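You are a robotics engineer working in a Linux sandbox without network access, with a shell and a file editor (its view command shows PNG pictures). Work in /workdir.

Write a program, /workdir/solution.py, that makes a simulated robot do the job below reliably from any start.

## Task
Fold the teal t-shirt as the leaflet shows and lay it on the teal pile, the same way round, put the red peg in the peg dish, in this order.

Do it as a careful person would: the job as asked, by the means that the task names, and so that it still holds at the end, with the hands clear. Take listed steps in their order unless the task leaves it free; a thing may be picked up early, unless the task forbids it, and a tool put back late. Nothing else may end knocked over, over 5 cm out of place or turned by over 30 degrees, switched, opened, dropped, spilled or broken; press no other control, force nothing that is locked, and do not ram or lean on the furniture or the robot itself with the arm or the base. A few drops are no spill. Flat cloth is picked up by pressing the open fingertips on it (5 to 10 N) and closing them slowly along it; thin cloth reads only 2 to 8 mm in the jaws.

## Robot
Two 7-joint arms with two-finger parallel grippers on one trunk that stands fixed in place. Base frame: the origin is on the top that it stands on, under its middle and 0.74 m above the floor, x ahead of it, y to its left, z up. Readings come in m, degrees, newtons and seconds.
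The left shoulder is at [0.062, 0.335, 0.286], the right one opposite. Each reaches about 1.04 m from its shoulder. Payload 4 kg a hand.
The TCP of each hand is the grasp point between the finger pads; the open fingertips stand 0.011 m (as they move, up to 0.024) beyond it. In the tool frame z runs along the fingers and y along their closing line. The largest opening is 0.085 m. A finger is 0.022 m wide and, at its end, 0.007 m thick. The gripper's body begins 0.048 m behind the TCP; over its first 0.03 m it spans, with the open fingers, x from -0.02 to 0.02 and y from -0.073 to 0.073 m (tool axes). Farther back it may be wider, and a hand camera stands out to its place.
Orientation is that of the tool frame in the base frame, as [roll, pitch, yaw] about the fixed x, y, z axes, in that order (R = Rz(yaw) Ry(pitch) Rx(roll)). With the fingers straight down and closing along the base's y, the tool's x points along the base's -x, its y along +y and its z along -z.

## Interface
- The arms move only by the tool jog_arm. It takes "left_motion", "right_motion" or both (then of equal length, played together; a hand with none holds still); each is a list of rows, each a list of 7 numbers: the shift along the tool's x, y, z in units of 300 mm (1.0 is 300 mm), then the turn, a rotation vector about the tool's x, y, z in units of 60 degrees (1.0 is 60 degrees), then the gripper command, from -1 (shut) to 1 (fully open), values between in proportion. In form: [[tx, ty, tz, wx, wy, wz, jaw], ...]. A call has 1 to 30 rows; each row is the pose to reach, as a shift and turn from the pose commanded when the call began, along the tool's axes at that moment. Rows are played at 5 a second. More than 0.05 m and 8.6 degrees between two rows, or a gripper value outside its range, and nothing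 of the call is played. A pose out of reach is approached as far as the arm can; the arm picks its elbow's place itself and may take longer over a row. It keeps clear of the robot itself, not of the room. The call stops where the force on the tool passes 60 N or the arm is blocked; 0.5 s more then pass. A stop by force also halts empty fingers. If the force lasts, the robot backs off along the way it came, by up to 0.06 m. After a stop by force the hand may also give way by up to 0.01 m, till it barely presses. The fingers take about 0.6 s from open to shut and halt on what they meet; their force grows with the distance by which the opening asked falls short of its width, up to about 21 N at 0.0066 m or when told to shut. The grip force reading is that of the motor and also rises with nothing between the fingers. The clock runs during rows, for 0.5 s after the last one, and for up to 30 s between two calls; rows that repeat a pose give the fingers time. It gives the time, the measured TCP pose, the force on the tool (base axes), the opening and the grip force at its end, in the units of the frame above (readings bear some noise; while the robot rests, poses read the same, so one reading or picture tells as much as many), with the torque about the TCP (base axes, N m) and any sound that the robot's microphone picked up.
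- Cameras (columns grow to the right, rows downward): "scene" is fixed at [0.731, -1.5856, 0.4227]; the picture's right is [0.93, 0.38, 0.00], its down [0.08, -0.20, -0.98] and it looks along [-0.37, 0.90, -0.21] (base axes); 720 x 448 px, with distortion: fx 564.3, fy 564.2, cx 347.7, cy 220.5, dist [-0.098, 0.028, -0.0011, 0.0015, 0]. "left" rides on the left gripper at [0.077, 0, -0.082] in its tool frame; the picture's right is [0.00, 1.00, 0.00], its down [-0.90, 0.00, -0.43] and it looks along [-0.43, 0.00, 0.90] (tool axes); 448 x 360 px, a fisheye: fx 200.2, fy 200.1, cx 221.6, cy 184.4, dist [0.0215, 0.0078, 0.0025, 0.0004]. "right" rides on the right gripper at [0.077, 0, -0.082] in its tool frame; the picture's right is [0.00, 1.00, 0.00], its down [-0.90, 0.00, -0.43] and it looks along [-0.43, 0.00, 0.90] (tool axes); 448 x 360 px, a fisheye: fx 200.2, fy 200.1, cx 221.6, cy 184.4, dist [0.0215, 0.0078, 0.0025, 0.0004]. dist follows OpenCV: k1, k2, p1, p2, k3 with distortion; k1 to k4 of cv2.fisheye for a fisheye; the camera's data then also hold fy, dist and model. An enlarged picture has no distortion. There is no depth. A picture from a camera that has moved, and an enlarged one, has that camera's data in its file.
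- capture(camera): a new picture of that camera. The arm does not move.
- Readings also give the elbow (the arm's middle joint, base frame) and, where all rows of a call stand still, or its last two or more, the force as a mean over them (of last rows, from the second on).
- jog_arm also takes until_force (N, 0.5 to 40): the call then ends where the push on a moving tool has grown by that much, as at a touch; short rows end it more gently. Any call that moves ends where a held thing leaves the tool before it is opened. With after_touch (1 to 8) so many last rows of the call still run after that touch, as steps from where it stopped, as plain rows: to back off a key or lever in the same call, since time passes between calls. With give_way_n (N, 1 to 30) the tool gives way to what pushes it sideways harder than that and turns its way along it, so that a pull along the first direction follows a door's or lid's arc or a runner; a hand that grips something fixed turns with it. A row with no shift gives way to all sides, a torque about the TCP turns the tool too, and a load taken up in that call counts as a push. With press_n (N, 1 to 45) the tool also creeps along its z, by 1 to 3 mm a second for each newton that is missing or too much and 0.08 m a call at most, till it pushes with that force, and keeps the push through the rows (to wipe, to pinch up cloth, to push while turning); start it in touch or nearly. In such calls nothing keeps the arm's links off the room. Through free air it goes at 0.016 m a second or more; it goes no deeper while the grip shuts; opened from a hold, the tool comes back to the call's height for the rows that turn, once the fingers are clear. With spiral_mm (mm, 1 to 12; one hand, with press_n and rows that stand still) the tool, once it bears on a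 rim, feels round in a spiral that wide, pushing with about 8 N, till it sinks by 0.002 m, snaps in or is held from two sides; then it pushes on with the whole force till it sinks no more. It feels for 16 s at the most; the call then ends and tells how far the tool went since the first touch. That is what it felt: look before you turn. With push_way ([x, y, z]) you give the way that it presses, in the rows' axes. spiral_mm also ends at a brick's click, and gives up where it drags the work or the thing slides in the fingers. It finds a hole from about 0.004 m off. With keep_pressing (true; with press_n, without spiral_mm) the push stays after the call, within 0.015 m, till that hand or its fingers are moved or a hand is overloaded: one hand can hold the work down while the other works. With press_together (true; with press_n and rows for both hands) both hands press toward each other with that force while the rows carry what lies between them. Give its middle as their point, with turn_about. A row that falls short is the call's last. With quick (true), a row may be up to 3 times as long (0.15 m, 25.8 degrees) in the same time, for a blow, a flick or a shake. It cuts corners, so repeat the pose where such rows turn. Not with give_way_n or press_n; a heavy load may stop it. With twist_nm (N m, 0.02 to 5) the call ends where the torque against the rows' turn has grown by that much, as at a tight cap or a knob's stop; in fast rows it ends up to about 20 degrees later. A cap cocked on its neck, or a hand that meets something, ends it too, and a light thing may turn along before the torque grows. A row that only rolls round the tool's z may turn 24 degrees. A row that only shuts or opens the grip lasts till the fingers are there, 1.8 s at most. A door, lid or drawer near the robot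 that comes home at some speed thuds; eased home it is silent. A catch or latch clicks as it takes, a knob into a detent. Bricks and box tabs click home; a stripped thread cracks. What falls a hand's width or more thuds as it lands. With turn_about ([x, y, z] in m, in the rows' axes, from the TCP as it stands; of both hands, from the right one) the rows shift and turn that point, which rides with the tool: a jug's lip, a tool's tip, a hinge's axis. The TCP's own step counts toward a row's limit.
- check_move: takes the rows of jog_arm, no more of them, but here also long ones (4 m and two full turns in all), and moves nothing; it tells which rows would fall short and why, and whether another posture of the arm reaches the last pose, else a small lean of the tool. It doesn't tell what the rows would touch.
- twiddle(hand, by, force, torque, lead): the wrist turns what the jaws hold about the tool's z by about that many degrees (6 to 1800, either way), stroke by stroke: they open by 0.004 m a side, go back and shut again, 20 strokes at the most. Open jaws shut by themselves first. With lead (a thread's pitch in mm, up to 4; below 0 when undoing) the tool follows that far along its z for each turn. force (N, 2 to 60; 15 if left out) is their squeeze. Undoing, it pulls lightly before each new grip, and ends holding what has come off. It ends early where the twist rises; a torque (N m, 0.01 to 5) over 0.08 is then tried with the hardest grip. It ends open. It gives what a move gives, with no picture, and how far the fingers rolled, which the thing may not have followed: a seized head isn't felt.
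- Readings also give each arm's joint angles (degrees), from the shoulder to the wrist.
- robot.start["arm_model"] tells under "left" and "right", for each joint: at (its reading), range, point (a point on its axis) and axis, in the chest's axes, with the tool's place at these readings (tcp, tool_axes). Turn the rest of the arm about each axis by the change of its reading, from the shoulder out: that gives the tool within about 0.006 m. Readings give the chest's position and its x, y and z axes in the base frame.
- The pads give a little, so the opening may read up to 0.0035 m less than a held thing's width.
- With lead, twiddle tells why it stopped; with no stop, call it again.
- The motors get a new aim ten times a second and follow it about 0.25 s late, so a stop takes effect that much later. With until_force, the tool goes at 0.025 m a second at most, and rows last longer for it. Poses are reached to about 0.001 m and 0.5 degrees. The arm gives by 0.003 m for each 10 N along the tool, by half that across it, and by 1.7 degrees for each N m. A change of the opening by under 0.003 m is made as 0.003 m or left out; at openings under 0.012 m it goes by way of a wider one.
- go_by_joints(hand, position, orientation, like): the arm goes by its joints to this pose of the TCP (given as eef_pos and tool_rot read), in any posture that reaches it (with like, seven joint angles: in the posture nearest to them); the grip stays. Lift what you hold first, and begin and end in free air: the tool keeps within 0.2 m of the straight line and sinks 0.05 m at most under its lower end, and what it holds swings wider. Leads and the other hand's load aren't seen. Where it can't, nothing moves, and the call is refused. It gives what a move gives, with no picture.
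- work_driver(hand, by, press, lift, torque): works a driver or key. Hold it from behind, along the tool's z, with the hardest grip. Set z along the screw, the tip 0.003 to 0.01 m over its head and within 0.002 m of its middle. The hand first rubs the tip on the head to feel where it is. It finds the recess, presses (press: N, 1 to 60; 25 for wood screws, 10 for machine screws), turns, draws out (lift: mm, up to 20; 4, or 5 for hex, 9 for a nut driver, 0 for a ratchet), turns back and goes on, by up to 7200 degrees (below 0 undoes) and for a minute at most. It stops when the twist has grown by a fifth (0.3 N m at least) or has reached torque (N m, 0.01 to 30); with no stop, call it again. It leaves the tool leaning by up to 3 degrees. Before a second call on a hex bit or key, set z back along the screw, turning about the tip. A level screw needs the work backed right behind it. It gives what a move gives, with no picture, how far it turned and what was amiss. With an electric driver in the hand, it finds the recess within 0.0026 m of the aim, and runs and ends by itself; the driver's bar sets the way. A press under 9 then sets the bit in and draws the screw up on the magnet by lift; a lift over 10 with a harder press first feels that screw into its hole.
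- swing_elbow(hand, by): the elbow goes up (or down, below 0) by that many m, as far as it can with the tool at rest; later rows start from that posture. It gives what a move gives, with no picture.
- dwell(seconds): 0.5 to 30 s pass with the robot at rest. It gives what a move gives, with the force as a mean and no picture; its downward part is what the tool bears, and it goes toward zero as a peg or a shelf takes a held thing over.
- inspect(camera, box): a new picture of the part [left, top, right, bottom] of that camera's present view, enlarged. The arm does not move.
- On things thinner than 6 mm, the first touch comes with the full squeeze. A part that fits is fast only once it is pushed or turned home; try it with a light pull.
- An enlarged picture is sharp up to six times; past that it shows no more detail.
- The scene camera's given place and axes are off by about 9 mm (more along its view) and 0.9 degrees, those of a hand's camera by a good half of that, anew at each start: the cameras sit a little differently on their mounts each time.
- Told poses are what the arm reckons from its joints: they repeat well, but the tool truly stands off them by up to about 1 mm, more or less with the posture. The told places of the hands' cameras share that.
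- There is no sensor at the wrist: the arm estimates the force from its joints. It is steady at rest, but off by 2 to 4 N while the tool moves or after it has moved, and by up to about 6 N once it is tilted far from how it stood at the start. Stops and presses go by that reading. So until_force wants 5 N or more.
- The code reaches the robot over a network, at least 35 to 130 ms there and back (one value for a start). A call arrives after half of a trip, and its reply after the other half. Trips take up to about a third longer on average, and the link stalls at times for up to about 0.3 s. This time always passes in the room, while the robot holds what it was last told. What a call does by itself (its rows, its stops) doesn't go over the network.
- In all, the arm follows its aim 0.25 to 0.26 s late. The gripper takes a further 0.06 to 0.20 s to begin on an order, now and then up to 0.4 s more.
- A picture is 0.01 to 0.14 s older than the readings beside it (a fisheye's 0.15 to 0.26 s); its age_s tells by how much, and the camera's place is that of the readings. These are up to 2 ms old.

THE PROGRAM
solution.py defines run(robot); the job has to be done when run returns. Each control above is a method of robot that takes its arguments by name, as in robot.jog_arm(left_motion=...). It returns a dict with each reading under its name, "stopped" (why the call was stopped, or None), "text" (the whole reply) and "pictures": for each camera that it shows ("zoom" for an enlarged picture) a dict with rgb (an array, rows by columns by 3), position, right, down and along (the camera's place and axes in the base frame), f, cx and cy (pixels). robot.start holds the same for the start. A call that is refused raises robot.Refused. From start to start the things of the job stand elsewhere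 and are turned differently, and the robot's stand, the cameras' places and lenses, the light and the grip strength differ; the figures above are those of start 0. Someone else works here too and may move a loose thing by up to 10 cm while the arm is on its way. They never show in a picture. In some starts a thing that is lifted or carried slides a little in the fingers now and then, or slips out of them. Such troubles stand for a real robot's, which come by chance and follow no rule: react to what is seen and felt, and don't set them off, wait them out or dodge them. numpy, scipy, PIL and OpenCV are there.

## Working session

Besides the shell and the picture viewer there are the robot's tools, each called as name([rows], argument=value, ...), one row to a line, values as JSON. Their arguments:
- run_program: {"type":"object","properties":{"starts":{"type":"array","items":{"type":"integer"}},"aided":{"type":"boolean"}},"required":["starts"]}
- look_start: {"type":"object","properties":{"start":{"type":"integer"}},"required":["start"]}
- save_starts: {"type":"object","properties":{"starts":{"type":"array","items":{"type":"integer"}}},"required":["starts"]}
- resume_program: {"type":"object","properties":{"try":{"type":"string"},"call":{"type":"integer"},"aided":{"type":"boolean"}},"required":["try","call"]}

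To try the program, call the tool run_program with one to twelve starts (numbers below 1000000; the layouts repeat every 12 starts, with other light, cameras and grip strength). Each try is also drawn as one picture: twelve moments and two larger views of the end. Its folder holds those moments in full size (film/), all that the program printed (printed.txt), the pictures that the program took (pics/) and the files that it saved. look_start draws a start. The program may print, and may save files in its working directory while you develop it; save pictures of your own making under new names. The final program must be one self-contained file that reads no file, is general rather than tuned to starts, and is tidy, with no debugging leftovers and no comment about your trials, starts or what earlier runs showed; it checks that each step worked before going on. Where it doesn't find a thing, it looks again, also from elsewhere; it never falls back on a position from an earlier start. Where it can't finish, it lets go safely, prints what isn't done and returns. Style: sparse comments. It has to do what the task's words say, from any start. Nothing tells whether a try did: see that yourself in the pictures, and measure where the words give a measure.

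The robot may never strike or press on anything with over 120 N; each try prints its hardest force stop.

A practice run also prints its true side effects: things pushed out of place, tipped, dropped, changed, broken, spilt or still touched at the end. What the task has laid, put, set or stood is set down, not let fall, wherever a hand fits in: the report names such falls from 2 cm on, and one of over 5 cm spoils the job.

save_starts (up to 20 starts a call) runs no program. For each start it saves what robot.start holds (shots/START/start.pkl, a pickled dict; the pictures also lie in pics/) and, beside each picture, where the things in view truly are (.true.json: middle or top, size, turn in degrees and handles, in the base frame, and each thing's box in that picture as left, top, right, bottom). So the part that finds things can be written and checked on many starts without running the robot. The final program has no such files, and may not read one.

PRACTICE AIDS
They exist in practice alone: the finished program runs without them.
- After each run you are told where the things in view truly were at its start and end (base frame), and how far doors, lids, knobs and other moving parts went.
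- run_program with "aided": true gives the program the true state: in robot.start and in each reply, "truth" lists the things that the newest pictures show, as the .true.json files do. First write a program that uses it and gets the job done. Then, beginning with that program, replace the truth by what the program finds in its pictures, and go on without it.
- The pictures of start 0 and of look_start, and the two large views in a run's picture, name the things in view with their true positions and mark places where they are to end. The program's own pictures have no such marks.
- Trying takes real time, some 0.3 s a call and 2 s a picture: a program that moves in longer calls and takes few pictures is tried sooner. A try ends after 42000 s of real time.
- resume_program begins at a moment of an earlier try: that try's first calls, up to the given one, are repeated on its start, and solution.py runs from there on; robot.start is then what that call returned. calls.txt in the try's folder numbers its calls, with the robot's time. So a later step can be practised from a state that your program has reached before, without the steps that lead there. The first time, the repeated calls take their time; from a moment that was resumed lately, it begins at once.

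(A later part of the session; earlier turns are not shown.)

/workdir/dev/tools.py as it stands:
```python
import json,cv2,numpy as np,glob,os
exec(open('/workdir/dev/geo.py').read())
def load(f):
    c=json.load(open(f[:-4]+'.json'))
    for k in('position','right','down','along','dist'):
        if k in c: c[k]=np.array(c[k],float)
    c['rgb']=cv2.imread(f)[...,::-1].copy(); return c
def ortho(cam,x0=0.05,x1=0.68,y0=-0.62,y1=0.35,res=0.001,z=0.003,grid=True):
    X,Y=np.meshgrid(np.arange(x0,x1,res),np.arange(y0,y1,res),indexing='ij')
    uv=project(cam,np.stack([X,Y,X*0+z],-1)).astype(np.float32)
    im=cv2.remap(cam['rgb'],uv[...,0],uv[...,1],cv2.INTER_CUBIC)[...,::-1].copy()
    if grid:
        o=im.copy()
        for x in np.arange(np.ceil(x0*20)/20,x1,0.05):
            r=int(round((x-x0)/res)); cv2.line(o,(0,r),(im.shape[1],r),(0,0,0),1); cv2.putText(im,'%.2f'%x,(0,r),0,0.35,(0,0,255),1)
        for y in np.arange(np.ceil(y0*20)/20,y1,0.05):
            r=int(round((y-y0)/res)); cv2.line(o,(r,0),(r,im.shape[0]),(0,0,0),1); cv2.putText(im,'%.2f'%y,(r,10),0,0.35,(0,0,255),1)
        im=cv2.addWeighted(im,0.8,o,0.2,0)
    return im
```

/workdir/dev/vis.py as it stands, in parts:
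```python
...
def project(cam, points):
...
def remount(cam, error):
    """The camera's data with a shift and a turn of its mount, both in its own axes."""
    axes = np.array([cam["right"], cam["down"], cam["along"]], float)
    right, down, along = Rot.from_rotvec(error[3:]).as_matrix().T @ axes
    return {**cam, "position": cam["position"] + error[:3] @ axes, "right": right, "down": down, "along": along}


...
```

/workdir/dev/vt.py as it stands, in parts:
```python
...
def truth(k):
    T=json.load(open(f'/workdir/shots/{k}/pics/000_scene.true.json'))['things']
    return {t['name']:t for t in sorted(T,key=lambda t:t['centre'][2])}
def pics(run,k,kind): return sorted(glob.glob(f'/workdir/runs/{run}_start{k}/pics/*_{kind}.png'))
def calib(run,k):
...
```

View /workdir/pics/z.png

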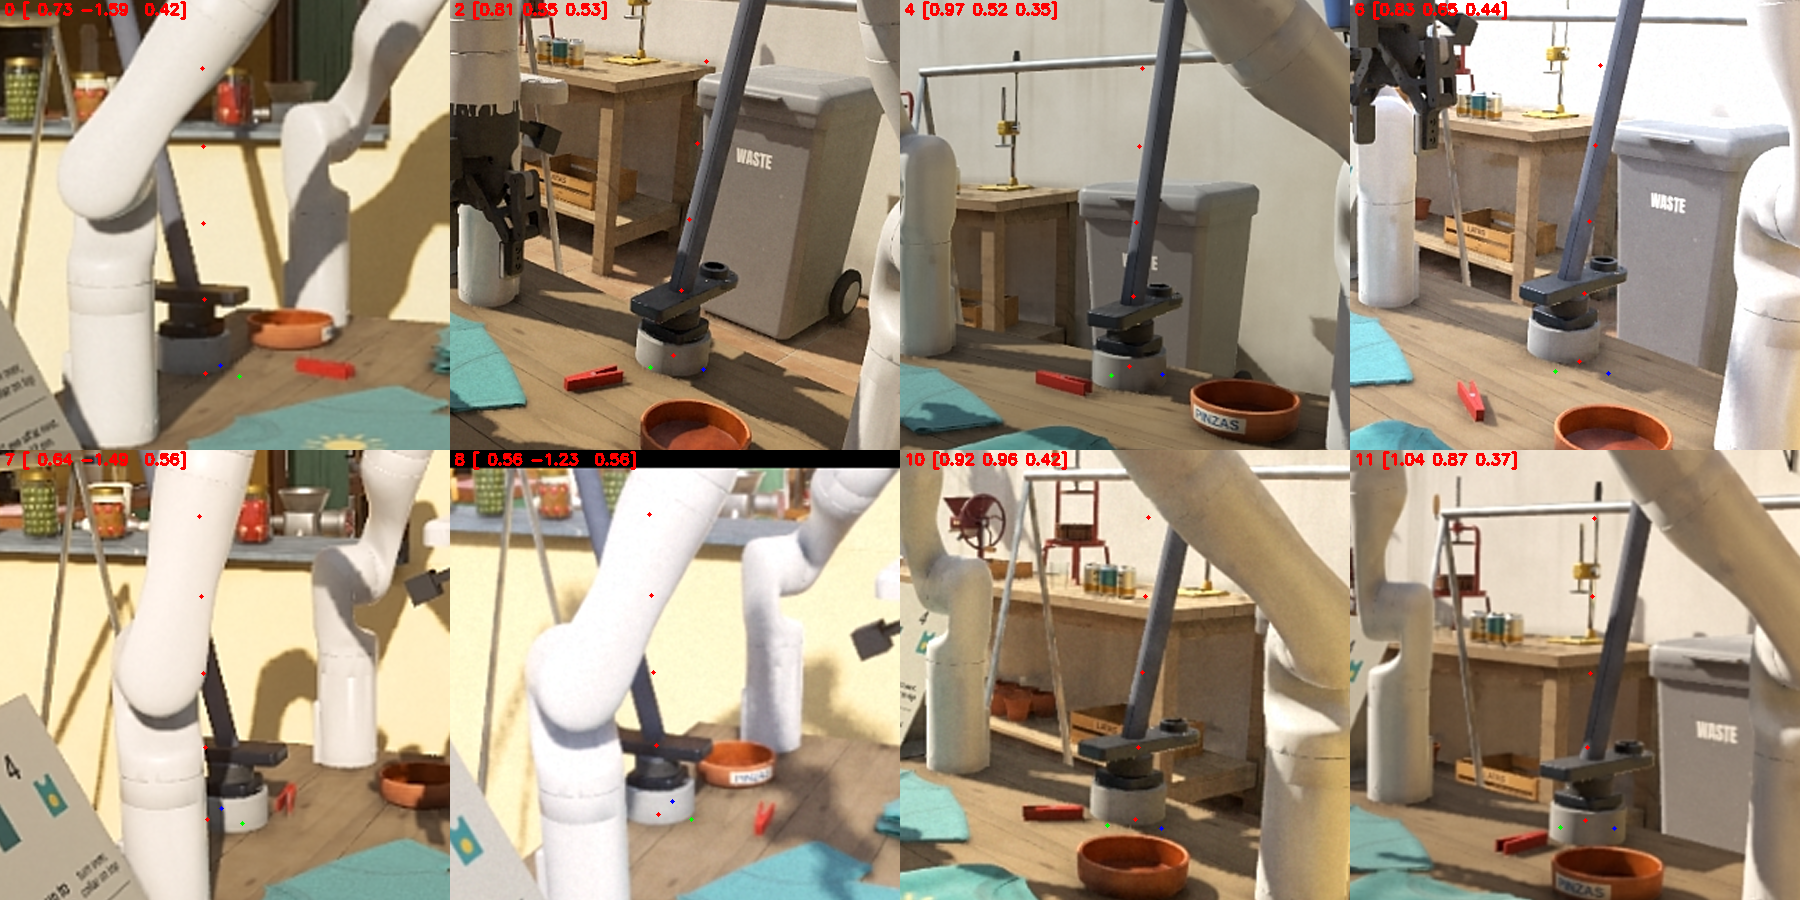

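```bash
cd /workdir; cat > /tmp/t.py <<'E'
exec(open('/workdir/dev/vt.py').read())
ims=[]
for k,h,i in ((4,'right',3),(4,'left',2),(10,'right',4),(11,'left',2)):
    E=calib('009',k); cam=remount(load(pics('009',k,h)[i]),E[h])
    ims.append(np.vstack([ortho(cam,-0.15,0.2,-0.16,0.16,0.0008,z) for z in(0.11,0.0)]))
cv2.imwrite('pics/z.png',np.hstack(ims))
for k in range(12):
    T=truth(k); cam=load(pics('009',k,'left')[2]); o=[]
    for nm,off,z in(('red peg',(0,0),0.016),('peg dish',(0,0),0.005),('peg dish',(0.03,0),0.005),('peg dish',(-0.048,0),0.025),('peg dish',(0,0.056),0.036)):
        c=np.array(T[nm]['centre']); c[:2]+=off; c[2]=z; uv=project(cam,c).round().astype(int); p=cam['rgb'][uv[1]-2:uv[1]+3,uv[0]-2:uv[0]+3].reshape(-1,3).astype(int)
        o.append(p[np.argsort((p[:,0]-p[:,1])/(p[:,0]+p[:,1]+1))[-4]])
    uv=project(cam,[0.3,0.32,0]).round().astype(int)
    print(k,*o,'wood',cam['rgb'][uv[1],uv[0]])
E
python3 /tmp/t.py
```

```text
0 [203 100  85] [101  55  45] [106  55  42] [79 27  6] [195  86  32] wood [102  82  57]
1 [194  90  84] [156  75  51] [95 50 45] [145  56  14] [147  56  18] wood [160 136 107]
2 [49 41 31] [155  74  47] [76 43 38] [114  44   8] [167  76  24] wood [158 137  99]
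3 [215 114 109] [179 100  78] [179 104  76] [141  56  16] [180 108  63] wood [181 155 118]
4 [54 39 24] [170  79  52] [177  89  56] [112  41   8] [175  80  33] wood [84 70 54]
5 [106  35  36] [159  78  57] [79 42 35] [139  53  13] [174  81  38] wood [138 115  89]
6 [205  92  90] [254 136  98] [190 103  88] [118  43  17] [174  74  30] wood [167 142 121]
7 [202  84  74] [182  89  59] [121  66  52] [118  46  12] [203  91  35] wood [195 163 117]
8 [252 133 131] [208 108  86] [191 107  84] [163  62  21] [221 105  49] wood [213 179 144]
9 [181  98  87] [142  79  69] [108  64  60] [58 17  6] [180  76  30] wood [146 120  94]
10 [55 43 32] [193  93  55] [180  81  49] [132  44   4] [159  60  14] wood [85 70 53]
11 [126  37  32] [163  75  46] [78 35 27] [75 26 10] [174  75  36] wood [164 130  93]
```

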